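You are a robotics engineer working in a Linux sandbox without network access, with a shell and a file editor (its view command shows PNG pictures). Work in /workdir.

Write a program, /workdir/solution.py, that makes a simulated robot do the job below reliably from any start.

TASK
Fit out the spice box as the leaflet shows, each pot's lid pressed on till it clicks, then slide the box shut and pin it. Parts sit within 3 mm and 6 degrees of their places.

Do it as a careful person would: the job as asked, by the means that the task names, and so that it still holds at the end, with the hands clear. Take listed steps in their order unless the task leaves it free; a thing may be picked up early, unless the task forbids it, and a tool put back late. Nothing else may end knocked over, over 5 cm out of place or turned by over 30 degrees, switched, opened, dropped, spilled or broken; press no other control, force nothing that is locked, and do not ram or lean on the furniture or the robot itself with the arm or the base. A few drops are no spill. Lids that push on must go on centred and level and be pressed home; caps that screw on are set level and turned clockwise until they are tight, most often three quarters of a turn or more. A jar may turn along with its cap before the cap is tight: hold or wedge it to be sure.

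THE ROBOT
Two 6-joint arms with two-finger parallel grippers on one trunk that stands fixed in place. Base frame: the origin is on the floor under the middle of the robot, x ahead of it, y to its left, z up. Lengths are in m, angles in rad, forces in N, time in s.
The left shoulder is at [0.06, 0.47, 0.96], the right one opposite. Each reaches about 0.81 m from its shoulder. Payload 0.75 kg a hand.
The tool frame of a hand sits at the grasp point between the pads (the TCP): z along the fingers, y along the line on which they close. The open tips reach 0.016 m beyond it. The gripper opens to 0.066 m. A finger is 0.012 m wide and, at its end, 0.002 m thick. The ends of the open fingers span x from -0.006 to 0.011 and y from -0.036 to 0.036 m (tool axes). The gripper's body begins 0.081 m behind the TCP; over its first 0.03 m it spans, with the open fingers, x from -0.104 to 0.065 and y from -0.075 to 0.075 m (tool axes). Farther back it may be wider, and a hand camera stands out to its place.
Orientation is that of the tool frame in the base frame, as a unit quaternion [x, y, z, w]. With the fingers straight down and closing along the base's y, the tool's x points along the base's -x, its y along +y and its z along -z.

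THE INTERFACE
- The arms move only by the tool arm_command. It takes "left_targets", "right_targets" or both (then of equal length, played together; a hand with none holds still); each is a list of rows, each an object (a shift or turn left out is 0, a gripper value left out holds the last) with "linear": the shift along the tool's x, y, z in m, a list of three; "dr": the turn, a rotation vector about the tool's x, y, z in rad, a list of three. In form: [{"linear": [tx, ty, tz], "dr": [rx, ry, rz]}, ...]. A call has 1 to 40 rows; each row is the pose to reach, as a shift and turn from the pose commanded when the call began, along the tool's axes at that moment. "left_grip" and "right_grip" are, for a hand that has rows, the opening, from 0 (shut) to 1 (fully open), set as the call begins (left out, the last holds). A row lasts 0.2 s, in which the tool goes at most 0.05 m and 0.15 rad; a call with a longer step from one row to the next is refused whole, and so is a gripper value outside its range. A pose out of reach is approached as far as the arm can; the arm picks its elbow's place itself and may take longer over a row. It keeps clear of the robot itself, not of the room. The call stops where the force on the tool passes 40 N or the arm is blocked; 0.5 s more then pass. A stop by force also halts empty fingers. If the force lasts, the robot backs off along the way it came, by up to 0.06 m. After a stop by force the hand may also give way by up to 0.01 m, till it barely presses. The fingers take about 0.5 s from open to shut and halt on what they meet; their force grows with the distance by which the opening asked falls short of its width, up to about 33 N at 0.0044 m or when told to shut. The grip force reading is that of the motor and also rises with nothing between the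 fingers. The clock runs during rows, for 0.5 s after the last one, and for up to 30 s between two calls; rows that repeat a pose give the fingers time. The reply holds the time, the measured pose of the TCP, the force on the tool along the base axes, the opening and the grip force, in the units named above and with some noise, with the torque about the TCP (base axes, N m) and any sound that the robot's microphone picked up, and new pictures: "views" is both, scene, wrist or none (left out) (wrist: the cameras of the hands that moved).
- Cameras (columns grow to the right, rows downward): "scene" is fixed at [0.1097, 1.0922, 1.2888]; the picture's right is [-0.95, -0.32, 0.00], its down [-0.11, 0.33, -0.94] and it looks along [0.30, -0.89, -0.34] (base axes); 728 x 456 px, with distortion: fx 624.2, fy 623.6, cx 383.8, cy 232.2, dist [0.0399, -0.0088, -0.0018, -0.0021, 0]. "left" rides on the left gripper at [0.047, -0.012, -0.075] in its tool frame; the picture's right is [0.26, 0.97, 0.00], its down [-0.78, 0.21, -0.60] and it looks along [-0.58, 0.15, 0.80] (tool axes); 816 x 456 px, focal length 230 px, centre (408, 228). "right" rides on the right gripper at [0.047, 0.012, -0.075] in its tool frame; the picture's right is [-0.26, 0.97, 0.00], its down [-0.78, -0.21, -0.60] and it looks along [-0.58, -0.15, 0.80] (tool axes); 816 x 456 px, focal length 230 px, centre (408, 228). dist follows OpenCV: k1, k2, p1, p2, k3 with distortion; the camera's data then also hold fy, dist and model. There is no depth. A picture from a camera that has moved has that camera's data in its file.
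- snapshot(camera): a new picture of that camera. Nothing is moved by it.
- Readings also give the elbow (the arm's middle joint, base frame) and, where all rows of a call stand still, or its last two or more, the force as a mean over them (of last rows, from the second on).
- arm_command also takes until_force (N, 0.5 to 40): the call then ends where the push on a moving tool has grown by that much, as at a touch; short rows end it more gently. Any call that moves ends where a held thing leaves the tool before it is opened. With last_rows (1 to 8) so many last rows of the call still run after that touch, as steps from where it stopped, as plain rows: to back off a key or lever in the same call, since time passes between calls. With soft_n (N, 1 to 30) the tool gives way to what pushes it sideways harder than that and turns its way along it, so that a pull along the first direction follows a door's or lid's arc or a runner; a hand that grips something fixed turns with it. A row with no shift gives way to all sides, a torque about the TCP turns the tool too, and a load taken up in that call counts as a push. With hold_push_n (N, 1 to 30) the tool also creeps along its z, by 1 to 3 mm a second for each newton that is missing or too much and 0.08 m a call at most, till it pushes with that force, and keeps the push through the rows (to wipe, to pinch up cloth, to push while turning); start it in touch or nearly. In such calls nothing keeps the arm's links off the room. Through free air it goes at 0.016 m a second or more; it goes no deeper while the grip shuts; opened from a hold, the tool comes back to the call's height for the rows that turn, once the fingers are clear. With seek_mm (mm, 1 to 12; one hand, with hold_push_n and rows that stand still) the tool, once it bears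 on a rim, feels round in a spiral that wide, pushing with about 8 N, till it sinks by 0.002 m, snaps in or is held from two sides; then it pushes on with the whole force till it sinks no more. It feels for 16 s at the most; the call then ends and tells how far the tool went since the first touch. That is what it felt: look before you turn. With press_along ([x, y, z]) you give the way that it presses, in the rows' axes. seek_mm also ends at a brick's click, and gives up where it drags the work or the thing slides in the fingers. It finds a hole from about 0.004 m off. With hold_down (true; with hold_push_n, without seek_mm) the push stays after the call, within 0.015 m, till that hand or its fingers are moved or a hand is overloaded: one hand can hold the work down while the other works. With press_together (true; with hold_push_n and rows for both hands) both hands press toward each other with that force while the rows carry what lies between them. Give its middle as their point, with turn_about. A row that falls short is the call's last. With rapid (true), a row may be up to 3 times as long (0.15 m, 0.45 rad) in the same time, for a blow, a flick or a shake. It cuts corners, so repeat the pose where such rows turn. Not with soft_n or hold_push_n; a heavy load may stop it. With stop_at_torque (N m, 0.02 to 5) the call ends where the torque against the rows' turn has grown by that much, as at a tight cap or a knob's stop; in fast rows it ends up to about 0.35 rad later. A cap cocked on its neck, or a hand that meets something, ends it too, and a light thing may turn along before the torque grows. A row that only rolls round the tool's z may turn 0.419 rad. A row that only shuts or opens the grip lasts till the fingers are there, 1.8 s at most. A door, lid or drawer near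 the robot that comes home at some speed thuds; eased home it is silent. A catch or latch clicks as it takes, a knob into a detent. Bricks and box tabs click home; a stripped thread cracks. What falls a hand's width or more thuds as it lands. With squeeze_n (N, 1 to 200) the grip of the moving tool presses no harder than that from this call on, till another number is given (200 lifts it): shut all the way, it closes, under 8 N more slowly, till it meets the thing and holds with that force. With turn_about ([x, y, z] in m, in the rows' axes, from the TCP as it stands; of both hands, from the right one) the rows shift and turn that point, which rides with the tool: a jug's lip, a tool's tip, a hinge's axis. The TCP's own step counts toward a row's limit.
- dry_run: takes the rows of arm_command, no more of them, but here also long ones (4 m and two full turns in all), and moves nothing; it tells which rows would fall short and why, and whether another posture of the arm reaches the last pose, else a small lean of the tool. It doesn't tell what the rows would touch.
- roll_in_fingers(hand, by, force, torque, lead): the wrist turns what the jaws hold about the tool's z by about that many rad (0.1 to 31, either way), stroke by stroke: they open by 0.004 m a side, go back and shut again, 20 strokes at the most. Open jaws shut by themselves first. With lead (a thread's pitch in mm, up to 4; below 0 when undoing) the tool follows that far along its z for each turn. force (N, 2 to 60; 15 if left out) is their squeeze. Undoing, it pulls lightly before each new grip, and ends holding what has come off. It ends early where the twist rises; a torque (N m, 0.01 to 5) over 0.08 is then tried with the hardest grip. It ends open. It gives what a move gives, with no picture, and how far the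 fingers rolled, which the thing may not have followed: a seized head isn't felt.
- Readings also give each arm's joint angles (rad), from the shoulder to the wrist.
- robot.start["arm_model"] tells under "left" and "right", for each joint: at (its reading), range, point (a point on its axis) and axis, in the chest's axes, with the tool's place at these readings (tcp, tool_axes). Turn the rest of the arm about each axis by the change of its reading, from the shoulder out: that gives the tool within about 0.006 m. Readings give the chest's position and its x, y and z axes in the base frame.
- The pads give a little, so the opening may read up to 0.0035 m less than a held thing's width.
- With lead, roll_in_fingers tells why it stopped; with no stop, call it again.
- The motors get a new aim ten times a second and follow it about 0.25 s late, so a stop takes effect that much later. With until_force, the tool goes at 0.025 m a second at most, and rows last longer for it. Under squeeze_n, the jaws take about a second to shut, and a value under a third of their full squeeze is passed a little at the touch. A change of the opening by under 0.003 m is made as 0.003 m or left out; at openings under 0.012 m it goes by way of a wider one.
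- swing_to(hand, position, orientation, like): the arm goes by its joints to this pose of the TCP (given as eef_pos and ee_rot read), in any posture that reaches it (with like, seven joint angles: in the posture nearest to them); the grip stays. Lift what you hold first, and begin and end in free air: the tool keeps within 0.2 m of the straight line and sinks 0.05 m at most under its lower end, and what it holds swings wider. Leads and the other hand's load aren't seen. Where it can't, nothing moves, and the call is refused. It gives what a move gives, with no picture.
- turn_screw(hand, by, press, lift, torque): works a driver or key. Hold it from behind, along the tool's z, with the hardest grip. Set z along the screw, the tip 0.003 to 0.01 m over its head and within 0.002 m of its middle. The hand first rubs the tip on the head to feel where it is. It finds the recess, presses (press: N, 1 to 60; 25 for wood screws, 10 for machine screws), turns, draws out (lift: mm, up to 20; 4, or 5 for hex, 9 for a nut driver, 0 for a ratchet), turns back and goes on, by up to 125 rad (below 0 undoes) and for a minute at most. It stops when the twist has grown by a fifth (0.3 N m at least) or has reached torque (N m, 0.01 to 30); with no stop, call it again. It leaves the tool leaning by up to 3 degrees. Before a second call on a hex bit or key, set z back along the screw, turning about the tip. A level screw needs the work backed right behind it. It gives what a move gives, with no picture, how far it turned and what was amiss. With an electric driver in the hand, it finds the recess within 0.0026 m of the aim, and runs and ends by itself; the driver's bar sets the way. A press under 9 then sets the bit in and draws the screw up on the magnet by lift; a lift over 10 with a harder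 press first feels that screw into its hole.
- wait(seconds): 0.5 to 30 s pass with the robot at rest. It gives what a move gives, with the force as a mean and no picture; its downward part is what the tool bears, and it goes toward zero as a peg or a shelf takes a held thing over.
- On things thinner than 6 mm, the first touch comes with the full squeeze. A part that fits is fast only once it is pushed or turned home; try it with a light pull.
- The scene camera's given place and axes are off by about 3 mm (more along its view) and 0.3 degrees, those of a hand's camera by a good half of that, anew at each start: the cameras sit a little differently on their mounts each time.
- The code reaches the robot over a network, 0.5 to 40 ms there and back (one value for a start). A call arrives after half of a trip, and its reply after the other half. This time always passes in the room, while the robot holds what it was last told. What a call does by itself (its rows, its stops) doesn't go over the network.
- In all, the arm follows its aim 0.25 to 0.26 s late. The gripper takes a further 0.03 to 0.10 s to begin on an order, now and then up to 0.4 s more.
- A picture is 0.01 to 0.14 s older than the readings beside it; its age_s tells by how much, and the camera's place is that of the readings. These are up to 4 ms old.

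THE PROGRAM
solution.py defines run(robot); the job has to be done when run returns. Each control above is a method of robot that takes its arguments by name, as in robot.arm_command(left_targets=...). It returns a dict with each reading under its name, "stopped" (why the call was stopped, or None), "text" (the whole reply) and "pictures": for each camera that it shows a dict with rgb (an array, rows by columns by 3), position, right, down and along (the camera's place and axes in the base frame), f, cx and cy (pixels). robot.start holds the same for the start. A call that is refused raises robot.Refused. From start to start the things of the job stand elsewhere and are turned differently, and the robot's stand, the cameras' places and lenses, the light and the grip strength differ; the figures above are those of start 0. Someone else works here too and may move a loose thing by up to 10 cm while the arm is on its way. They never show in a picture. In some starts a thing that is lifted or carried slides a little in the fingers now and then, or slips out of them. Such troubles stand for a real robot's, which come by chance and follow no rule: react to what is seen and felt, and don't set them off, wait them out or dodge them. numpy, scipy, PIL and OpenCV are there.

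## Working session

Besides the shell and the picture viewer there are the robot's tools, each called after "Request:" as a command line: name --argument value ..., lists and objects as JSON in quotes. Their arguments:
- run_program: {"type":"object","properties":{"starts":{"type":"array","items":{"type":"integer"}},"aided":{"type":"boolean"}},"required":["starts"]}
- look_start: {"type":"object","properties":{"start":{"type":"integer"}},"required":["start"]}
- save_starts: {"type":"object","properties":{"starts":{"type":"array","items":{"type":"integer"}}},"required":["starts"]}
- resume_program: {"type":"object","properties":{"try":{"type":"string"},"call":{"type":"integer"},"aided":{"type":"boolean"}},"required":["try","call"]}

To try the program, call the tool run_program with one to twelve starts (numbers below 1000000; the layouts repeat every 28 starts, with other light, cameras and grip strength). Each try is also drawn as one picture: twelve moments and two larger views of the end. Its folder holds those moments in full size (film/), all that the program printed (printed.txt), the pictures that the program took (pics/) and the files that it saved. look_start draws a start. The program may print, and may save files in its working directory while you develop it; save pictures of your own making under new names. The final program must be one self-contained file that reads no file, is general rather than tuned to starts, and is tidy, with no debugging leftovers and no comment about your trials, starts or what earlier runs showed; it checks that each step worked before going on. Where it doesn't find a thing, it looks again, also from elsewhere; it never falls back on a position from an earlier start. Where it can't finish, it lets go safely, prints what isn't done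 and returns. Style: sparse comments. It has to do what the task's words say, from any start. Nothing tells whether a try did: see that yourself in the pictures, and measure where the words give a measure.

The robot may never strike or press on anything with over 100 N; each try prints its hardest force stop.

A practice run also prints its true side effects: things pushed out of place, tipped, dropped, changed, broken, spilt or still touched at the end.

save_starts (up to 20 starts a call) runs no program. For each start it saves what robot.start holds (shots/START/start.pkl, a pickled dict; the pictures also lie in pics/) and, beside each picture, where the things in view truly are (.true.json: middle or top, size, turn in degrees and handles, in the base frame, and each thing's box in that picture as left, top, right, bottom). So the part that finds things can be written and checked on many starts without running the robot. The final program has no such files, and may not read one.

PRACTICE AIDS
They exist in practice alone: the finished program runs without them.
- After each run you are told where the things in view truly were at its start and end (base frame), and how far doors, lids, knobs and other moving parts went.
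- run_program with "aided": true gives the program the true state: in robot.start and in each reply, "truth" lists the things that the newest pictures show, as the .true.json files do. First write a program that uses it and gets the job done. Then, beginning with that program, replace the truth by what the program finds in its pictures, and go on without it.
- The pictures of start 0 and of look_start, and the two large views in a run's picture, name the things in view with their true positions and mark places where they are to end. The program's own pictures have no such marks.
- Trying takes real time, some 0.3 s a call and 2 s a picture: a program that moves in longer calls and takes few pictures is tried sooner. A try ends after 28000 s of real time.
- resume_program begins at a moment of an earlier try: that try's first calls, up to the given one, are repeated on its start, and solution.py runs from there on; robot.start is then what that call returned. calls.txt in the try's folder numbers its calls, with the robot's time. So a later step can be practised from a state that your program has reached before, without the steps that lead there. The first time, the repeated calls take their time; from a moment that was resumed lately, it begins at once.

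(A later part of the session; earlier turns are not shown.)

```bash
cd /workdir; wc -l src/*.py; cat src/60_job.py
```

```text
   72 src/00_head.py
  187 src/10_shapes.py
  184 src/20_vision.py
  237 src/30_arm.py
  367 src/40_world.py
  276 src/50_hands.py
  121 src/55_room.py
  366 src/60_job.py
 1810 total
# ---------------------------------------------------------------- the job

FLOOR, GROOVE, RIM, LID_ON_POT = 0.0063, 0.057, 0.0687, 0.026
SHUT = upright(0.0025, 0, GROOVE)
PINNED = upright(0.0665, 0, 0.044)
OUTSIDE = shifted(SHUT, (0.15, 0, 0.0025))
NOSE = (-0.071, 0, 0)
WALL_TOPS = np.array([T @ turn for T in (upright(0, -0.0665, RIM), upright(0, 0.0665, RIM), upright(-0.069, 0, RIM, np.pi / 2))
                      for turn in TURNS[::12]])

# Grips to fit each kind of thing with.
FIT = {
    "divider": [Grip((-x * np.cos(flip), 0, 29), flip, lean, 4, 20, 12, x * 0.02) for x in (16, 24) for flip in FLIPS for lean in LEANS[:4]],
    "pot": [Grip((0, y, 28.5), 0, lean, 4, 16, 8, tight=-1, turns=TURNS) for y in (-23, 23) for lean in LEANS[:2]],
    "pot lid": CARRY["pot lid"][:2],
    "sliding lid": [Grip((64, 0, 10 + 4 * lean), side * np.pi / 2, lean, 14, 30, 24, 2.0 * (side > 0)) for side in (-1, 1) for lean in LEANS[:2]],
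    "pin": [pin_grip(0, -0.6, roll) for roll in (0, -0.1, 0.1)]}


def cell(colour, z, out=0.032):
    x, y = COLOUR_CELLS[colour]
    return upright(-0.0025 + out * x, out * y, z)


class Job(Mover):
    def __init__(self, robot):
        super().__init__(robot)
        self.box, self.waiting = self.things["box"], []

    def get_ready(self):
        world, rack = self.world, self.things["rack"]
        self.survey()
        for thing in (rack, self.box):
            self.find(thing)
        rack.shape = rack_shape(False)
        for name, x in (("lower divider", -0.02), ("upper divider", 0.02)):
            T = rack.pose @ upright(x, 0, 0, np.pi / 2)
            world.lay(self.things[name], (*T[:2, 3], yaw_of(T)), 0.002, 0.01)
            self.things[name].trust = 3

    def station(self, poses):
        """How hard it is for the right hand to work on the box at these poses."""
        arm = self.right
        far = np.linalg.norm(poses[:, :2, 3] - arm.shoulder[:2], axis=1)
        cost, near = 20 * far, far < 0.55
        ends = poses[near, None] @ [SHUT, OUTSIDE]
        slide = np.min([arm.strain(ends @ grip.tool).max(1) + grip.cost for grip in FIT["sliding lid"]], 0)
        pin = arm.strain(poses[near, None] @ PINNED @ TURNS[::2] @ FIT["pin"][0].tool).min(1)
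        overhang = self.world.on_table(ends[:, 1:, :3, 3]) < 0.03
        cost[near] = np.minimum(cost[near], 15 * np.maximum(far[near] - 0.46, 0) + slide + 0.5 * pin + overhang)
        return cost + 4 * np.maximum(-0.3 - poses[:, 1, 3], 0)

    def stow(self, thing, reserved):
        return self.relocate(thing, self.station, reserved=reserved) if thing is self.box else super().stow(thing, reserved)

    def arrange(self):
        """Know where everything is, and have the box where the right hand can work on it."""
        for thing in self.world.things:
            if not thing.known:
                self.find(thing)
        loaded = len(self.family(self.box)) > 1
        for _ in range(8):
            if loaded and self.station(self.box.pose[None])[0] < 4 or not self.relocate(self.box, self.station, gain=0.7):
                return

    def fetch(self, thing, seats):
        """Get a thing into the right hand with a grip that suits one of the seats in the box."""
        arm, grips = self.right, FIT[thing.kind]
        if arm.held:
            if not self.box.known:
                self.find(self.box)
            if self.best_seat(seats) is not None:
                return
            self.put_back(arm)
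        for _ in range(10):
            self.arrange()
            way, _ = self.plan(thing, self.ways(thing, grips, [arm]), self.box.pose @ seats)
            self.note("fetch", thing.name, way and (round(way.cost, 2), round(way.grip.cost, 2)))
            if thing in self.loose() and (way is None or way.cost > 2) and self.bring(thing):
                continue
            if way is None:
                self.find(thing)
                break
            if self.take(thing, way):
                return self.lift(arm)
        raise Trouble(f"the {thing.name} could not be taken")

    def bring(self, thing):
        grips = FIT[thing.kind]
        hand = apply(grips[0].tool, hand_points(grips[0].opening))
        low = hand[apply(thing.rests[0], hand)[:, 2] < 0.075] if thing.turns else hand[:0]
        return self.relocate(thing, lambda poses: self.ease(poses, grips, [self.right]), low, gain=0.5)

    def best_seat(self, seats):
        arm = self.right
        _, k = self.plan(arm.held, [Way(0, arm, arm.hold, None)], self.box.pose @ seats)
        return None if k is None else seats[k]

    def hover(self, seats, height):
        """Carry the held thing to above the best of the seats, with the box in sight; returns that seat."""
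        arm, box = self.right, self.box
        for _ in range(4):
            planned, seat = box.pose, self.best_seat(seats)
            if seat is None:
                break
            self.travel(arm, self.hand_for(arm, planned @ seat, height))
            if box not in self.look(arm, [box]).seen:
                self.find(box)
            elif within(planned, box.pose, 0.008, 0.1):
                return seat
        raise Trouble(f"the {arm.held.name} could not be brought over the box")

    def watch(self, seat):
        """Look while the held thing may be touching the box; returns how far it is from its seat."""
        self.world.loosen(self.box, 0.6 * MM, 0.005)
        view = self.look(self.right, [self.box])
        self.note("rel", self.offset(seat) * 1000, self.box in view.seen, self.box.place * 1000)
        return self.offset(seat)

    def offset(self, seat):
        return twist(inv(self.box.pose @ seat) @ self.right.held.pose)

    def insert(self, seats, heights, play, guided=0, asides=(0, 0, 1.5, -1.5), swerve=None):
        """Lower the held thing into the box in stages (mm), looking between them; returns the seat.

        It is lined up to within `play` until it is in touch with its guides; below `guided` it may stay stuck.
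        Each new try aims a little aside; `swerve` gives shifts along the box at single heights.
        """
        arm, box = self.right, self.box
        for aside in asides:
            seat = self.hover(seats, heights[0] * MM)
            line = shifted(seat, aside * play * MM * unit((box.pose[:3, :3].T @ arm.pose[:3, 0]) * (1, 1, 0)))
            for k, height in enumerate(heights[1:]):
                aim = shifted(line, ((swerve or {}).get(height, 0) * MM, 0, 0))
                for _ in range(3):
                    sank = self.steer(arm, above(box.pose @ aim, height * MM), side=0.7 * play * MM, height=2.5 * MM)
                    off = self.watch(aim) / MM
                    if not sank or off[2] < guided or np.abs(off[:2]).max() < play and np.abs(off[3:5]).max() < 25:
                        break
                if not sank and off[2] > guided or off[2] < guided and np.abs(off[:2]).max() > 4.5:
                    self.note("stuck")
                    break
                if not sank or height == heights[-1]:
                    return seat
            for height in heights[k::-2]:
                self.steer(arm, above(box.pose @ line, height * MM), side=1.5 * MM, height=3 * MM)
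        raise Trouble(f"the {arm.held.name} does not go in")

    def press(self, seat, forces, until_heard=False):
        """Push the held thing down on to its seat, harder and harder; returns how high it stays."""
        arm, heard = self.right, self.right.heard
        goal = self.hand_for(arm, self.box.pose @ seat)
        for force in forces:
            arm.push(goal, -force * UP)
            self.note("push", force, arm.error(goal) * 1000)
            if until_heard and arm.heard > heard:
                break
        arm.push(goal, 0 * UP)
        return self.watch(seat)[2]

    def leave(self, seat):
        """Let go of the held thing in the box, where it settles at the height of its seat."""
        thing = self.right.held
        self.let_go(self.right, self.box)
        thing.local = frame((*thing.local[:2, 3], seat[2, 3]), seat[:3, :3])

    def confirm(self, thing, seat, play):
        """Check that a part sits in its seat, from several sides if need be."""
        wanted = [self.box, thing]
        for k in range(4):
            if k:
                thing.put_in(self.box, seat)
            seen = self.inspect(thing.pose[:2, 3], wanted) if k else self.look(self.right, wanted).seen
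            self.note("confirm", thing.name, thing in seen, (thing.local[:3, 3] - seat[:3, 3]) * 1000)
            if thing in seen and np.linalg.norm((thing.local - seat)[:2, 3]) < play:
                return
        raise Trouble(f"the {thing.name} is not in its place")

    def level(self, seats):
        """Stand the held divider on a wall of the box, which levels it in the fingers and shows how deep it hangs."""
        arm, box, divider = self.right, self.box, self.right.held
        arm.rise(max(TABLE + RIM + 0.04 - divider.pose[2, 3], 0))
        seat = self.best_seat(seats)
        parallel = WALL_TOPS if seat is None else WALL_TOPS[WALL_TOPS[:, :3, 0] @ seat[:3, 0] > 0.9]
        wall = self.hover(WALL_TOPS if self.best_seat(parallel) is None else parallel, 0.035)
        self.steer(arm, above(box.pose @ wall, 0.008), side=1.0 * MM, height=3 * MM)
        self.watch(wall)
        arm.push(self.hand_for(arm, box.pose @ wall), -7 * UP)
        self.world.doubt(arm, 1 * MM, 0.004)
        self.watch(wall)
        self.world.doubt(arm, 1 * MM, 0.004)
        hand = inv(box.pose @ wall) @ arm.pose
        slip = apply(hand, PAD) - apply(inv(divider.local), PAD)
        if abs(slip[2]) > 8 * MM:
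            raise Trouble(f"the {divider.name} missed the wall")
        self.note("level", slip * 1000, twist(frame(-PAD) @ inv(hand) @ frame(slip * (1, 1, 0)) @ inv(divider.local) @ frame(PAD)) * 1000)
        divider.local = arm.taken = between_pads(inv(hand) @ frame(slip * (1, 1, 0)) @ inv(arm.taken)) @ arm.taken
        arm.rise(0.018)

    def tamp(self, divider, seat):
        """Push a divider that hangs in its guides home with the fingertips."""
        arm = self.right
        tips = [seat @ Grip((0, 0, 41), yaw, 0, 0, 0, 0).tool for yaw in (np.pi / 2, -np.pi / 2)]
        tips = min(tips, key=lambda T: arm.strain(self.box.pose @ T))
        self.travel(arm, above(self.box.pose @ tips, 0.055), 0.02)
        self.look(arm, [self.box])
        goal = self.box.pose @ tips
        arm.move(goal, step=0.005)
        arm.push(goal, -10 * UP)
        high = -arm.error(goal)[2]
        self.note("tamp", high * 1000)
        arm.rise(HOVER)
        if high > 4 * MM:
            raise Trouble(f"the {divider.name} does not go down")

    def fit_divider(self, name, yaw):
        divider, seats = self.things[name], upright(-0.0025, 0, FLOOR, yaw) @ TURNS[::12]
        if divider.holder is self.box:
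            self.tamp(divider, seats[0])
        else:
            self.fetch(divider, seats)
            self.level(seats)
            if yaw:
                seat = self.insert(seats, (80, 67, 55, 46, 36, 24, 10), 0.8, 47, [0])
            else:  # clear of the high end wall first, then along it and so clear of the low one
                seat = self.insert(seats, (80, 67, 57, 55, 46, 36, 24, 10), 0.8, 47, [0], {67: 1.5, 57: 1.5, 55: -1, 46: -1})
            if self.offset(seat)[2] > 15 * MM or self.press(seat, (2, 5, 8)) > 3 * MM or not self.felt:
                raise Trouble(f"the {name} does not go down")
            self.leave(seat)
        self.confirm(divider, seats[0], 3 * MM)

    def set_pot(self, colour):
        pot, seats = self.things[f"{colour} pot"], cell(colour, FLOOR, 0.0335) @ TURNS
        self.fetch(pot, seats)
        seat = self.insert(seats, (80, 45, 10), 2.0)
        self.right.move(self.hand_for(self.right, self.box.pose @ seat, -0.001), step=0.005)
        self.leave(seat)
        self.confirm(pot, seat, 8 * MM)

    def press_lid(self, colour):
        arm, box, pot, lid = self.right, self.box, self.things[f"{colour} pot"], self.things[f"{colour} pot lid"]
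        if lid.holder is box:
            return self.confirm(lid, cell(colour, FLOOR + LID_ON_POT), 8 * MM)
        seats = upright(*pot.local[:2, 3], FLOOR + LID_ON_POT) @ TURNS
        self.fetch(lid, seats)
        heard = arm.heard
        seat = self.insert(seats, (55, 30, 10, 3), 1.2)
        if self.press(seat, (8, 14, 20, 26), True) > 1.5 * MM and arm.heard == heard:
            raise Trouble(f"the {lid.name} did not click")
        arm.origin = None
        seat = frame(cell(colour, FLOOR + LID_ON_POT)[:3, 3], seat[:3, :3])
        for _ in range(3):
            if np.hypot(*self.offset(seat)[:2]) > 0.9 * MM:
                self.steer(arm, box.pose @ above(seat, self.offset(seat)[2]), side=0.5 * MM)
                self.watch(seat)
        self.leave(seat)
        pot.local = upright(*lid.local[:2, 3], FLOOR)
        self.confirm(lid, seat, 2.5 * MM)

    def advance(self, x, z=0.0):
        """Move the held sliding lid along the grooves until it is x short of shut; False if the box gives way instead."""
        self.steer(self.right, self.box.pose @ shifted(SHUT, (x, 0, z)), NOSE, side=1.0 * MM, height=1.0 * MM)
        return self.watch(SHUT)[0] < x + 3.5 * MM

    def thread(self):
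        """Get the held sliding lid's nose into the grooves."""
        for z in np.array([2.5, 1.5, 3.5, 0.5, 4.5]) * MM:
            self.hover(OUTSIDE[None], 0.0)
            if all(self.advance(x, z - sink * MM) for x, sink in ((0.147, 0), (0.143, 0), (0.135, 1), (0.12, 2))):
                return
            self.advance(0.15, z)
        raise Trouble("the sliding lid does not go into its grooves")

    def shove(self, cover):
        """Push the sliding lid home with a finger behind its bar: held fast, it would bind in the grooves."""
        arm, box = self.right, self.box
        way, _ = self.plan(cover, self.ways(cover, FIT[cover.kind], [arm], self.family(box)), box.pose @ SHUT[None])
        if way is None:
            raise Trouble("the sliding lid is out of reach")
        tool = above(way.grip.tool, 3 * MM)
        self.travel(arm, above(cover.pose @ tool, 0.02), MAX_GAP)
        self.look(arm, [box])
        arm.move(cover.pose @ tool)
        for short, step in ((0.006, 0.008), (-0.007, 0.003)):
            goal = box.pose @ shifted(SHUT, (short + 0.007 - MAX_GAP / 2, 0, 0)) @ tool
            arm.move(goal, step=step)
            self.note("shove", arm.error(goal) * 1000)
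        arm.move(arm.pose @ frame(0.012 * tool[0, :3]))
        arm.rise(HOVER)
        cover.put_in(box, SHUT)
        self.world.loosen(box, 2 * MM, 0.01)

    def slide_shut(self):
        cover, self.box.shape = self.things["sliding lid"], box_shape()
        if cover.holder is not self.box:
            self.fetch(cover, OUTSIDE[None])
            self.thread()
            self.right.origin = None
            if self.advance(0.09):
                self.advance(0.06)
            self.leave(SHUT)
        self.shove(cover)
        self.confirm(cover, SHUT, 2.2 * MM)
        cover.local, self.box.shape = SHUT, box_shape(shut=True)

    def pin_it(self):
        arm, pin = self.right, self.things["pin"]
        if pin.holder is not self.box:
            self.fetch(pin, PINNED @ TURNS)
            seat = self.insert(PINNED @ TURNS, (50, 37, 34, 23, 12, 2), 1.1, 22)
            if self.press(seat, (2, 5)) > 4 * MM and self.press(seat, (10, 15)) > 4 * MM:
                self.put_back(arm)
                self.slide_shut()
                raise Trouble("the pin does not go down")
            self.leave(seat)
        pin.local = PINNED
        self.confirm(pin, PINNED, 4 * MM)

    def recover(self):
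        """Get the hands clear after a mishap, and empty but for a divider, which is safest where it is."""
        for arm in self.arms:
            if arm.held and arm.origin is None:
                self.let_go(arm, self.box)
            if arm.emptied:
                arm.held.lose()
                arm.held = None
            if arm.held and arm.held.kind != "divider":
                self.put_back(arm)
            elif arm.pose[2, 3] < TABLE + 0.13:
                arm.rise(HOVER)

    def persist(self, step, *arguments):
        """Try a step until it works; returns the last trouble if it does not."""
        for _ in range(8):
            try:
                self.recover()
                return step(*arguments)
            except Trouble as trouble:
                last = trouble
                self.note("TROUBLE", trouble)
        return last

    def withdraw(self):
        for arm in self.arms:
            if arm.held:
                self.put_back(arm)
            self.park(arm)

    def steps(self):
        steps = [("find the parts", self.get_ready),
                 ("fit the lower divider", self.fit_divider, "lower divider", 0),
                 ("fit the upper divider", self.fit_divider, "upper divider", np.pi / 2)]
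        steps += [(f"set in the {colour} pot", self.set_pot, colour) for colour in COLOUR_CELLS]
        steps += [(f"press on the {colour} lid", self.press_lid, colour) for colour in COLOUR_CELLS]
        return steps + [("slide the box shut", self.slide_shut), ("pin it", self.pin_it)]


def run(robot):
    job = Job(robot)
    steps = job.steps()
    for k, (_, *step) in enumerate(steps):
        trouble = job.persist(*step)
        if trouble:
            print(f"Gave up: {trouble}. Not done: {', '.join(name for name, *_ in steps[k:])}.")
            break
    job.persist(job.withdraw)
```

```bash
cd /workdir; cat src/50_hands.py
```

```text
# ---------------------------------------------------------------- looking, taking and putting

PAD = np.array([3, 0, 13]) * MM
HOVER = 0.04
TURNS = np.array([upright(0, 0, 0, k * np.pi / 12) for k in range(24)])
LOOKOUTS = [(0.35, 0.1, 0), (0.42, 0.1, 0.25), (0.52, 0.15, 0.4), (0.55, 0.42, 0.4), (0.43, 0.42, 0.25), (0.33, 0.33, 0)]

# For things whose pose in the fingers is hard to see: how freely they may shift in depth, and tilt (rad) if firm and if slid.
PLAYS = {"divider": (0.2, 0.003, 0.003), "pin": (1.0, 0.008, 0.008), "pot lid": (1.0, 0.015, 0.025)}

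Way = namedtuple("Way", "cost arm grip turn")


def above(T, height):
    return T + np.outer(np.r_[UP, 0], (0, 0, 0, height))


def within(A, B, shift, turn):
    d = twist(inv(A) @ B)
    return np.linalg.norm(d[:3]) < shift and np.linalg.norm(d[3:]) < turn


def between_pads(T, deeper=True):
    """The part of a small motion in the tool frame that the shut jaws allow."""
    return frame(PAD) @ nudge(twist(frame(-PAD) @ T @ frame(PAD)) * (1, 0, deeper, 0, 1, 0)) @ frame(-PAD)


class Grip:
    """A hand pose in a thing's frame; `turns` are the thing's poses that come to the same hold.

    Lengths in mm: the width held, the openings to come and to go with, and the room that the hand needs.
    """

    def __init__(self, point, yaw, lean, width, opening, release, cost=0.0, rest=np.eye(4), tight=2.5, turns=TURNS[:1]):
        R = pointing(yaw, lean)
        self.tool, self.turns = inv(rest) @ frame(np.array(point) * MM - R @ PAD, R), turns
        self.width, self.opening, self.release, self.tight = np.array([width, opening, release, tight]) * MM
        self.cost = cost + abs(lean)


class Hands:
    def __init__(self, robot):
        self.robot = robot
        self.left, self.right = self.arms = [Arm(robot, "left"), Arm(robot, "right")]
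        self.world = World(self.arms, make_things())
        self.things = {thing.name: thing for thing in self.world.things}
        self.felt = False

    def side(self, arm):
        return 1 if arm is self.left else -1

    def family(self, thing):
        return [t for t in self.world.things if thing and (t is thing or t.holder is thing)]

    def travel(self, arm, goal, gap=None):
        """Take the hand to a pose, only as high over the things as it must go."""
        start, load = arm.pose, self.family(arm.held)
        P = hand_points(round(max(arm.gap, gap or 0), 3))
        if arm.held:
            P = np.vstack([P, arm.held.points(arm.held.local)])
        floor = TABLE + 0.035 * any(not t.known for t in self.world.things)
        middle = (start[:3, 3] + goal[:3, 3]) / 2
        back = 0.3 * (arm.shoulder - middle) * (1, 1, 0) + middle
        ahead = pointing(np.arctan2(*(back - arm.shoulder)[1::-1]))
        for z in np.arange(min(start[2, 3], goal[2, 3], 1.0), 1.01, 0.015):
            ends = [above(T, max(z - T[2, 3], 0)) for T in (start, goal)]
            for via in ([], *([frame((*back[:2], z), R)] for R in (start[:3, :3], goal[:3, :3], ahead))):
                poses = [start, ends[0], *via, ends[1], goal]
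                legs = [arm.route(A, B) if np.abs(A - B).max() > 1e-6 else [] for A, B in zip(poses, poses[1:])]
                if all(leg is not None for leg in legs):
                    sweep = (apply(arm.fk(q), P) for leg in legs[1:-1] for q in leg)
                    if all(min(Q[:, 2].min() - floor, self.world.clearance(Q, load, 0.5)) > 0.011 for Q in sweep):
                        return arm.follow([q for leg in legs for q in leg], gap)
        raise Trouble(f"no free way for the {arm.name} arm")

    def park(self, arm):
        rest = frame((0.24, 0.52 * self.side(arm), 0.98), pointing(0))
        if np.linalg.norm(arm.error(rest)[:3]) > 0.05:
            self.travel(arm, rest)

    def use(self, arm):
        self.park(self.right if arm is self.left else self.left)

    def look(self, arm, seek=(), gap=None):
        view = arm.look(gap)
        self.felt = arm.held and self.feel(view)
        view.seen = self.world.observe(view, seek)
        return view

    def feel(self, view):
        """Measure how the held thing sits in the fingers."""
        arm, thing = view.arm, view.arm.held
        lever = np.eye(6)
        lever[:3, 3:] = np.cross(apply(inv(arm.taken), PAD), np.eye(3)).T
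        lever = lever @ np.kron(np.eye(2), arm.taken[:3, :3].T)
        (deep, tilt, droop), leans = PLAYS.get(thing.kind, (1.0, 0.03, 0.15)), [0]
        if thing.kind == "pin" and arm.fresh:  # it may have lain with its tip on the table
            tilt, droop, leans = 0.04, 0.08, [0, -0.135, 0.135]
        guesses = [inv(arm.mount) @ frame(PAD, rot((0, lean, 0))) @ frame(-PAD) @ arm.taken for lean in leans]
        plays = spread(1.2 * MM, 0.5 * MM, 1.2 * MM * deep, 0.012, tilt, 0.012), spread(4 * MM, 0.8 * MM, 4 * MM * deep, 0.012, droop, 0.012)
        others = self.world.occluders(view, thing)
        firm, slid = (view.scan(thing.shape, guesses, lever @ play @ lever.T, others) for play in plays)
        for match in (firm, slid):
            match.quality *= np.abs(rotvec(arm.mount @ match.X @ inv(arm.taken))[::2]).max() < 0.06
        match = slid if slid.quality > firm.quality + 0.06 else firm
        self.note(f"feel {thing.name} q {firm.quality:.2f} {slid.quality:.2f} seen {match.seen:.2f} gap {arm.gap * 1000:.1f}", twist(frame(-PAD) @ arm.mount @ match.X @ arm.hold.tool @ frame(PAD)) * 1000)
        clear = match.quality > 0.55 and match.seen > (0.5 if thing.kind == "pin" else 0.1)
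        if clear:
            thing.local, arm.fresh = arm.mount @ match.X, False
            arm.taken = between_pads(thing.local @ inv(arm.taken), match is slid) @ arm.taken
        return clear

    def survey(self):
        """Calibrate the cameras and find the things."""
        world, views = self.world, []
        wanted = [thing for thing in world.things if "divider" not in thing.name]
        for arm in (self.right, self.left):
            self.use(arm)
            for k, (x, y, lean) in enumerate(LOOKOUTS):
                self.travel(arm, frame((x, y * self.side(arm), 0.97), pointing(0, lean)))
                if k == 0:
                    calibrate_camera(arm, [(arm.look(gap).rgb, arm.gap) for gap in (MAX_GAP, 0.045, 0.03)])
                for gap in sorted((0.005, MAX_GAP), key=lambda gap: abs(gap - arm.gap)):
                    views.append(self.look(arm, [t for t in wanted if not t.known], gap))
                    views[-1].cache.clear()
        for arm in self.arms:
            world.doubt(arm, 0.002, 0.012)
        for thing in wanted:
            world.loosen(thing, 0.003, 0.02)
        for view in views:
            world.observe(view, [t for t in wanted if not t.known])
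            view.cache.clear()
        world.find_furniture(views[::2])

    def inspect(self, point, seek):
        """Look at a point of the table, each time from a somewhat different side."""
        holding = [arm for arm in self.arms if arm.held]
        aim = np.array([-0.09, 0, 0.12 + 0.05 * bool(holding) + RNG.uniform(0, 0.03)])
        options = []
        for arm in holding or self.arms:
            for yaw in np.arange(12) * np.pi / 6:
                for R in (pointing(yaw, lean) for lean in (0, 0.25, 0.5)):
                    T = frame(np.r_[point, TABLE + 0.02] - R @ aim, R)
                    options.append((arm.strain(T) + np.hypot(*R[:2, 2]) + RNG.uniform(0, 0.8), arm, T))
        for cost, arm, T in sorted(options, key=lambda option: option[0]):
            if cost < np.inf and self.world.clearance(apply(T, hand_points(MAX_GAP)), self.family(arm.held)) > 0.02:
                self.use(arm)
                self.travel(arm, T, None if holding else MAX_GAP)
                return self.look(arm, seek).seen
        return []

    def find(self, thing):
        """Look for a thing, first round the place where it was, then all over the table."""
        last = thing.pose[:2, 3] if thing.known else thing.last
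        points = [] if last is None else [last + RNG.normal(0, 0.015 * k, 2) for k in range(4)]
        points += [(x, y) for x in (0.42, 0.64) for y in np.linspace(-0.48, 0.36, 5)[::1 if x < 0.5 else -1]]
        for k, point in enumerate(points):
            if k == 4:
                thing.lose()
            if thing in self.inspect(point, [thing] + [t for t in self.world.things if not t.known and t is not thing]):
                return
        raise Trouble(f"the {thing.name} is nowhere to be seen")

    def best_pose(self, grip, poses, costs, gap, ignore, limit=np.inf):
        """Of some poses of a thing, the cheapest at which the hand has room with this grip: its cost and number."""
        best = None
        for k in np.argsort(costs)[:60]:
            if costs[k] >= limit:
                break
            Q = apply(poses[k] @ grip.tool, hand_points(gap))
            if Q[:, 2].min() < TABLE + 1 * MM:
                continue
            room = self.world.clearance(np.vstack([Q + h * UP for h in (0, 0.02, 0.05)]), ignore)
            if room > grip.tight and costs[k] + 100 * max(0.01 - room, 0) < limit:
                limit, best = costs[k] + 100 * max(0.01 - room, 0), k
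        return limit, best

    def ways(self, thing, grips, arms, ignore=(), spare=1.5):
        """The ways to take a thing where it lies, from the cheapest to those that cost `spare` more."""
        options = [(arm.strain(thing.pose @ grip.turns @ grip.tool) + grip.cost, arm, grip) for arm in arms for grip in grips]
        ways, limit = [], np.inf
        for costs, arm, grip in sorted(options, key=lambda option: option[0].min()):
            cost, k = self.best_pose(grip, thing.pose @ grip.turns, costs, grip.opening, [*self.family(thing), *ignore], limit)
            if k is not None:
                ways.append(Way(cost, arm, grip, grip.turns[k]))
                limit = min(limit, cost + spare)
        return sorted(ways, key=lambda way: way.cost)

    def plan(self, thing, ways, goals, costs=0.0):
        """The cheapest of the ways to get a thing to one of the goals: the way, and the goal's number."""
        limit, best = np.inf, (None, None)
        for way in ways:
            total = way.cost + costs + way.arm.strain(goals @ way.grip.tool)
            limit, k = self.best_pose(way.grip, goals, total, way.grip.release, self.family(thing), limit)
            best = best if k is None else (way, k)
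        return best

    def take(self, thing, way):
        """Pick a thing up; False if it is not where it was thought to be."""
        arm, grip, planned = way.arm, way.grip, thing.pose
        self.use(arm)
        self.travel(arm, above(planned @ way.turn @ grip.tool, HOVER), grip.opening)
        for height in (0.018, 0.0):
            seen = thing in self.look(arm, [thing]).seen
            self.note("take", thing.name, seen, twist(inv(planned) @ thing.pose) * 1000 if thing.known else None)
            if not (thing.known and (seen or height == 0) and within(planned, thing.pose, 0.007, 0.12)):
                arm.rise(0.02)
                if not seen:
                    self.find(thing)
                return False
            T = above(thing.pose @ way.turn @ grip.tool, height)
            arm.move(T, step=0.007)
            if arm.error(T)[2] < -0.006:
                raise Trouble(f"the fingers came down on something at the {thing.name}")
            arm.trim(T, height=(1 if height == 0 else 3) * MM)
        self.note("err", arm.error(T) * 1000)
        arm.taken = between_pads(inv(arm.pose) @ thing.pose @ way.turn @ grip.tool) @ inv(grip.tool)
        arm.grip(0, 5)
        self.note("gap", round(arm.gap * 1000, 1), arm.error(T) * 1000)
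        if not max(0.3 * grip.width, grip.width - 4.5 * MM) < arm.gap < grip.width + 2.5 * MM:
            arm.grip(grip.opening)
            raise Trouble(f"the fingers did not close on the {thing.name} as they should")
        arm.origin = thing.pose @ way.turn, thing.holder
        thing.put_in(arm, arm.taken)
        arm.held, arm.hold, arm.fresh = thing, grip, True
        return True

    def hand_for(self, arm, T, height=0.0):
        """The hand's pose that holds the thing this high above the pose T."""
        return above(T, height) @ inv(arm.held.local)

    def steer(self, arm, T, lead=(0, 0, 0), **tolerances):
        """Move the held thing to a nearby pose; its point `lead` matters most. False if it comes down on something."""
        goal = self.hand_for(arm, T)
        arm.move(goal, step=0.007)
        if arm.error(goal)[2] < -0.005:
            return False
        arm.trim(goal, point=apply(arm.held.local, lead), **tolerances)
        return True

    def lift(self, arm):
        arm.rise(0.022)
        self.look(arm)

    def let_go(self, arm, holder=None):
        thing, T = arm.held, arm.held.pose
        arm.held, thing.trust = None, 2
        if holder:
            thing.put_in(holder, inv(holder.pose) @ T)
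        else:
            thing.rest = thing.rests[0]
            base = T @ inv(thing.rest)
            self.world.lay(thing, (*base[:2, 3], yaw_of(base)), 0.002, 0.04)
        arm.grip(arm.hold.release, 5)
        arm.rise(HOVER)

    def put_down(self, arm, T, holder=None):
        self.travel(arm, self.hand_for(arm, T, 0.025))
        for attempt in range(5):
            self.look(arm)
            aim = shifted(T, attempt * 0.6 * MM * heading(2.4 * attempt))
            self.steer(arm, above(aim, 0.014), side=(0.5 if arm.held.kind == "divider" else 1.5) * MM, height=3 * MM)
            goal = self.hand_for(arm, aim, -0.001)
            arm.move(goal, step=0.005)
            if arm.error(goal)[2] > -0.007:
                break
            self.note("put_down stuck", arm.error(goal) * 1000)
        self.let_go(arm, holder)

    def put_back(self, arm):
        arm.rise(HOVER)
        self.look(arm)
        self.put_down(arm, *arm.origin)

    def note(self, *words):
        pass
```

```bash
cd /workdir; cat src/00_head.py src/30_arm.py
```

```text
"""Fit out the spice box: dividers, pots, pot lids, sliding lid and pin."""
from collections import namedtuple
from functools import lru_cache

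import cv2
import numpy as np
from scipy.ndimage import gaussian_filter1d
from scipy.spatial.transform import Rotation

MM = 0.001
DEG = np.pi / 180
UP = np.array([0.0, 0.0, 1.0])
RNG = np.random.default_rng(0)


# ---------------------------------------------------------------- geometry

def unit(v):
    v = np.asarray(v, float)
    return v / np.maximum(np.linalg.norm(v, axis=-1, keepdims=True), 1e-12)


def wrap(a):
    return (a + np.pi) % (2 * np.pi) - np.pi


def rot(v):
    return cv2.Rodrigues(np.array(v, float))[0]


def rotvec(R):
    return Rotation.from_matrix(R[:3, :3]).as_rotvec()


def frame(p=(0, 0, 0), R=None):
    T = np.eye(4)
    T[:3, 3] = p
    if R is not None:
        T[:3, :3] = R
    return T


def upright(x, y, z, yaw=0.0):
    return frame((x, y, z), rot((0, 0, yaw)))


def inv(T):
    return frame(-T[:3, :3].T @ T[:3, 3], T[:3, :3].T)


def apply(T, P):
    return np.asarray(P, float) @ T[:3, :3].T + T[:3, 3]


def nudge(d):
    return frame(d[:3], rot(d[3:]))


def twist(T):
    return np.r_[T[:3, 3], rotvec(T)]


def yaw_of(T):
    return np.arctan2(T[1, 0], T[0, 0])


def shifted(T, d):
    return frame(T[:3, 3] + d, T[:3, :3])


def heading(a):
    return np.array([np.cos(a), np.sin(a), 0.0])
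# ---------------------------------------------------------------- arms

DOWN = np.diag([-1.0, 1.0, -1.0])
FLANGE = np.array([[0.0, 0.0, 1.0], [0.0, 1.0, 0.0], [-1.0, 0.0, 0.0]])
MAX_GAP = 0.066
STIFFNESS = np.array([43.0, 265.0, 227.0, 10.4, 37.0, 10.4])
FRICTION = np.array([0.005, 0.0115, 0.008, 0.002, 0.0015, 0.005])
HEAVY = np.array([False, True, True, False, False, False])


class Trouble(Exception):
    """A step did not work out as planned."""


def pointing(yaw, lean=0.0):
    """Fingers down, leaning towards the heading `yaw`, with the camera behind them."""
    return rot((0, 0, yaw)) @ rot((0, -lean, 0)) @ DOWN


class Arm:
    """One arm. Joint vectors are waist, shoulder, elbow, roll, pitch, spin."""

    def __init__(self, robot, name):
        self.robot, self.name = robot, name
        start = robot.start
        model = start["arm_model"][name]
        points = np.array(model["point"])
        upper = points[3] - points[1]
        self.shoulder = np.array(start["chest position"]) + points[1]
        self.upper = np.linalg.norm(upper)
        self.fore = np.linalg.norm(points[5] - points[3])
        self.hand = np.linalg.norm(model["tcp"] - points[5])
        self.crook = np.arctan2(np.hypot(*upper[:2]), upper[2]) - model["at"][1]
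        self.low, self.high = np.array(model["range"])[[0, 1, 3, 4, 5, 6]].T + [[0.1], [-0.1]]
        self.high[1], self.low[2], self.low[4] = self.high[1] + 0.05, self.crook + 0.3, 0.3
        self.offset = np.zeros(6)
        self.mount = MOUNTS[name]
        self.table_tone = np.array([0.06, -0.22, 5.1])
        self.held = self.hold = self.taken = self.origin = None
        self.heard, self.fresh = 0, False
        self.read(start)
        self.sent = self.q - self.sag(self.q)
        self.synced = False

    def links(self, q):
        out = heading(q[0])
        slope = q[1] + q[2] - np.pi / 2
        elbow = self.shoulder + self.upper * (np.sin(q[1] + self.crook) * out + np.cos(q[1] + self.crook) * UP)
        wrist = elbow + self.fore * (np.cos(slope) * out - np.sin(slope) * UP)
        return elbow, wrist, rot((0, 0, q[0])) @ rot((0, slope, 0))

    def fk(self, q):
        _, wrist, R = self.links(q)
        R = R @ rot((q[3], 0, 0)) @ rot((0, q[4], 0)) @ rot((q[5], 0, 0)) @ FLANGE
        return frame(wrist + self.hand * R[:, 2], R)

    def ik(self, T):
        """Joint vectors for one pose or an array of poses."""
        w = T[..., :3, 3] - self.hand * T[..., :3, 2] - self.shoulder
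        a, b = self.upper, self.fore
        bend = np.arccos(np.clip(((w * w).sum(-1) - a * a - b * b) / (2 * a * b), -1, 1))
        waist = np.arctan2(w[..., 1], w[..., 0])
        lift = np.arctan2(np.hypot(w[..., 0], w[..., 1]), w[..., 2]) - np.arctan2(b * np.sin(bend), a + b * np.cos(bend))
        x, y, z = np.moveaxis(T[..., :3, :3] @ FLANGE.T, (-2, -1), (0, 1))
        x, y = np.cos(waist) * x + np.sin(waist) * y, np.cos(waist) * y - np.sin(waist) * x
        x, z = np.sin(lift + bend) * x + np.cos(lift + bend) * z, np.sin(lift + bend) * z - np.cos(lift + bend) * x
        return np.stack([waist, lift - self.crook, bend + self.crook, np.arctan2(y[0], -z[0]),
                         np.arccos(np.clip(x[0], -1, 1)), np.arctan2(x[1], x[2])], -1)

    def jacobian(self, q):
        elbow, wrist, R = self.links(q)
        T = self.fk(q)
        axes = np.array([UP, R[:, 1], R[:, 1], R[:, 0], R @ rot((q[3], 0, 0))[:, 1], T[:3, 2]])
        pivots = np.array([self.shoulder, self.shoulder, elbow, wrist, wrist, wrist])
        return np.vstack([np.cross(axes, T[:3, 3] - pivots).T, axes.T])

    def room(self, T):
        """How far the joints stay from their limits at this pose (rad); below 0 is out of reach."""
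        q = self.ik(T)
        return np.minimum(np.minimum(q, q - self.offset) - self.low, self.high - np.maximum(q, q - self.offset)).min(-1)

    def strain(self, T):
        """A cost for working at this pose and coming to it from above; infinite out of reach."""
        room = np.minimum(self.room(T), self.room(T + np.outer(np.r_[UP, 0], (0, 0, 0, 0.07))))
        q = self.ik(T)
        cost = 3 * np.maximum(0.4 - room, 0) + 30 * np.maximum(-room, 0) + 0.05 * np.abs(q[..., 5]) + 0.1 * np.abs(q[..., 3])
        return np.where(room > -0.035, cost, np.inf)

    def sag(self, q):
        elbow, wrist, _ = self.links(q)
        out = heading(q[0])
        return np.array([0, 0.041 * (wrist - self.shoulder) @ out, 0.033 * (wrist - elbow) @ out, 0, 0, 0])

    def read(self, reply):
        name = self.name
        self.q = self.ik(frame(reply[name + "_eef_pos"], Rotation.from_quat(reply[name + "_ee_rot"]).as_matrix()))
        self.gap = reply[name + "_finger_gap"]
        self.reply = reply

    def call(self, control, **arguments):
        try:
            self.read(getattr(self.robot, control)(**arguments))
        except self.robot.Refused as refusal:
            self.synced = False
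            raise Trouble(f"the {self.name} arm refused a move: {refusal}") from None
        self.heard += sum(self.reply["text"].count(sound) for sound in ("click", "snap"))

    @property
    def emptied(self):
        return self.held is not None and self.gap < 0.3 * self.hold.width

    @property
    def pose(self):
        return self.fk(self.q + self.offset)

    def sync(self):
        """Give the arm an absolute command, so that the commanded pose is known again."""
        aim = self.q - self.sag(self.q)
        T = self.fk(aim)
        self.call("swing_to", hand=self.name, position=T[:3, 3].tolist(), like=list(self.reply[self.name + "_joint angles"]),
                  orientation=Rotation.from_matrix(T[:3, :3]).as_quat().tolist())
        self.sent, self.synced = aim, True

    def send(self, aims, gap=None, **options):
        """Command a list of joint vectors, one a row."""
        if not self.synced:
            self.sync()
        if gap is not None:
            options[self.name + "_grip"] = float(np.clip(gap / MAX_GAP, 0, 1))
        for first in range(0, len(aims), 40):
            base = inv(self.fk(self.sent))
            steps = [twist(base @ self.fk(q)) for q in aims[first:first + 40]]
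            rows = [{"linear": d[:3].tolist(), "dr": d[3:].tolist()} for d in steps]
            self.call("arm_command", **{self.name + "_targets": rows}, **options)
            self.sent = aims[first:first + 40][-1]
            if self.reply["stopped"] or "out of reach" in self.reply["text"]:
                self.sent, self.synced = self.q - self.sag(self.q), False
                raise Trouble(f"the {self.name} arm was stopped: {self.reply['stopped'] or 'out of reach'}")
            if self.emptied:
                raise Trouble(f"the {self.held.name} slipped out")

    def grip(self, gap, rows=4, **options):
        self.send([self.sent] * rows, gap, **options)

    def look(self, gap=None):
        self.send([self.sent] * (1 if gap is None else 5), gap, views="wrist")
        return View(self, self.reply["pictures"][self.name]["rgb"])

    def route(self, A, B, step=0.03):
        """Joint vectors from pose A to pose B, turning about the vertical; None where there is no way."""
        turn = wrap(np.arctan2(B[1, 1], B[0, 1]) - np.arctan2(A[1, 1], A[0, 1]))
        wrists = [T[:3, 3] - self.hand * T[:3, 2] for T in (A, B)]
        for turn in (turn, turn - np.copysign(2 * np.pi, turn)):
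            tip = rotvec(A[:3, :3].T @ rot((0, 0, -turn)) @ B[:3, :3])
            length = np.linalg.norm(wrists[1] - wrists[0]) + self.hand * np.linalg.norm(tip)
            length += abs(turn) * self.hand * max(np.hypot(*A[:2, 2]), np.hypot(*B[:2, 2]))
            n = int(np.ceil(1.45 * max(length / step, (abs(turn) + np.linalg.norm(tip)) / 0.115))) + 1
            path = [self.ik(A)]
            for t in np.arange(1, n + 1) / n:
                t = t * t * (3 - 2 * t)
                R = rot((0, 0, t * turn)) @ A[:3, :3] @ rot(t * tip)
                p = (1 - t) * wrists[0] + t * wrists[1] + self.hand * R[:, 2]
                p[2] = (1 - t) * A[2, 3] + t * B[2, 3]
                q = self.ik(frame(p, R))
                over = np.maximum(self.low - 0.07 - q + self.offset, q - self.offset - self.high - 0.07)
                if np.abs(q - path[-1]).max() > 0.4 or over.max() > 0 or q[2] < self.crook + 0.1:
                    break
                path.append(q)
            else:
                return path[1:]
        return None

    def follow(self, path, gap=None):
        """Run along true joint vectors, leading each joint by its sag and its friction."""
        lead = self.sent - self.q + self.sag(self.q)
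        aims, last = [], self.q
        for q in path:
            q = q - self.offset
            moving = np.abs(q - last) > 0.003
            lead = np.where(moving, np.sign(q - last) * FRICTION, np.clip(lead, -FRICTION, FRICTION))
            last = np.where(moving, q, last)
            aims.append(q - self.sag(q) + lead)
        self.send(self.paced(aims), gap)

    def paced(self, aims):
        out, last = [], self.sent
        for q in aims:
            d = twist(inv(self.fk(last)) @ self.fk(q))
            n = int(1 + max(np.linalg.norm(d[:3]) / 0.045, np.linalg.norm(d[3:]) / 0.14))
            out += [last + (q - last) * k / n for k in range(1, n + 1)]
            last = q
        return out

    def move(self, T, gap=None, step=0.01):
        path = self.route(self.pose, T, step)
        if path is None:
            raise Trouble(f"no way for the {self.name} arm")
        self.follow(path, gap)

    def rise(self, height):
        """Go straight up, leaning the hand where the arm can't do so otherwise."""
        p, R = self.pose[:3, 3] + height * UP, self.pose[:3, :3]
        across = unit(np.cross(p - self.shoulder, UP))
        goals = [frame(p, rot(lean * across) @ R) for lean in (0, 0.15, -0.15, 0.3, -0.3, 0.5)]
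        self.move(next((T for T in goals if self.route(self.pose, T)), goals[0]), step=0.012)

    def error(self, T):
        now = self.pose
        return np.r_[T[:3, 3] - now[:3, 3], rotvec(T[:3, :3] @ now[:3, :3].T)]

    def trim(self, T, side=0.7 * MM, height=1.5 * MM, turn=0.8 * DEG, point=(0, 0, 0)):
        """Work the hand on to a nearby pose against the joints' friction, measured at a point of the tool frame."""
        scale = np.array([side, side, height, 1.5 * turn, 1.5 * turn, turn])
        weigh = np.eye(6)
        weigh[:3, 3:] = np.cross(np.eye(3), T[:3, :3] @ point).T
        weigh, effort = weigh / scale[:, None], 0
        for _ in range(4):
            e = weigh @ self.error(T)
            effort = effort + self.error(T)[:3]
            if np.abs(e).max() < 1 or np.linalg.norm(effort) > 0.015:
                break
            J = weigh @ self.jacobian(self.q + self.offset)
            step = np.zeros(6)
            step[~HEAVY] = np.linalg.lstsq(J[:, ~HEAVY], e, rcond=None)[0]
            if np.abs(e - J @ step).max() > 0.85:
                step = np.linalg.solve(J, e)
            lead = self.sent - self.q + self.sag(self.q)
            slack = np.maximum(0.85 * FRICTION - np.sign(step) * lead, 0)
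            step = np.where(np.abs(step) > np.where(HEAVY, 0.0015, 0.0007), step + np.sign(step) * slack, 0)
            self.send(self.paced([self.sent + step * 0.7, self.sent + step]))

    def push(self, T, force, rows=4):
        """Lean on something with a force (base axes), as if the hand stood at the pose T."""
        q = self.ik(T)
        give = self.jacobian(q)[:3].T @ force / STIFFNESS
        aim = q - self.offset - self.sag(q) + give + np.clip(3 * give, -FRICTION, FRICTION)
        self.send(self.paced([self.sent + (aim - self.sent) * k / rows for k in range(1, rows + 1)]))
```

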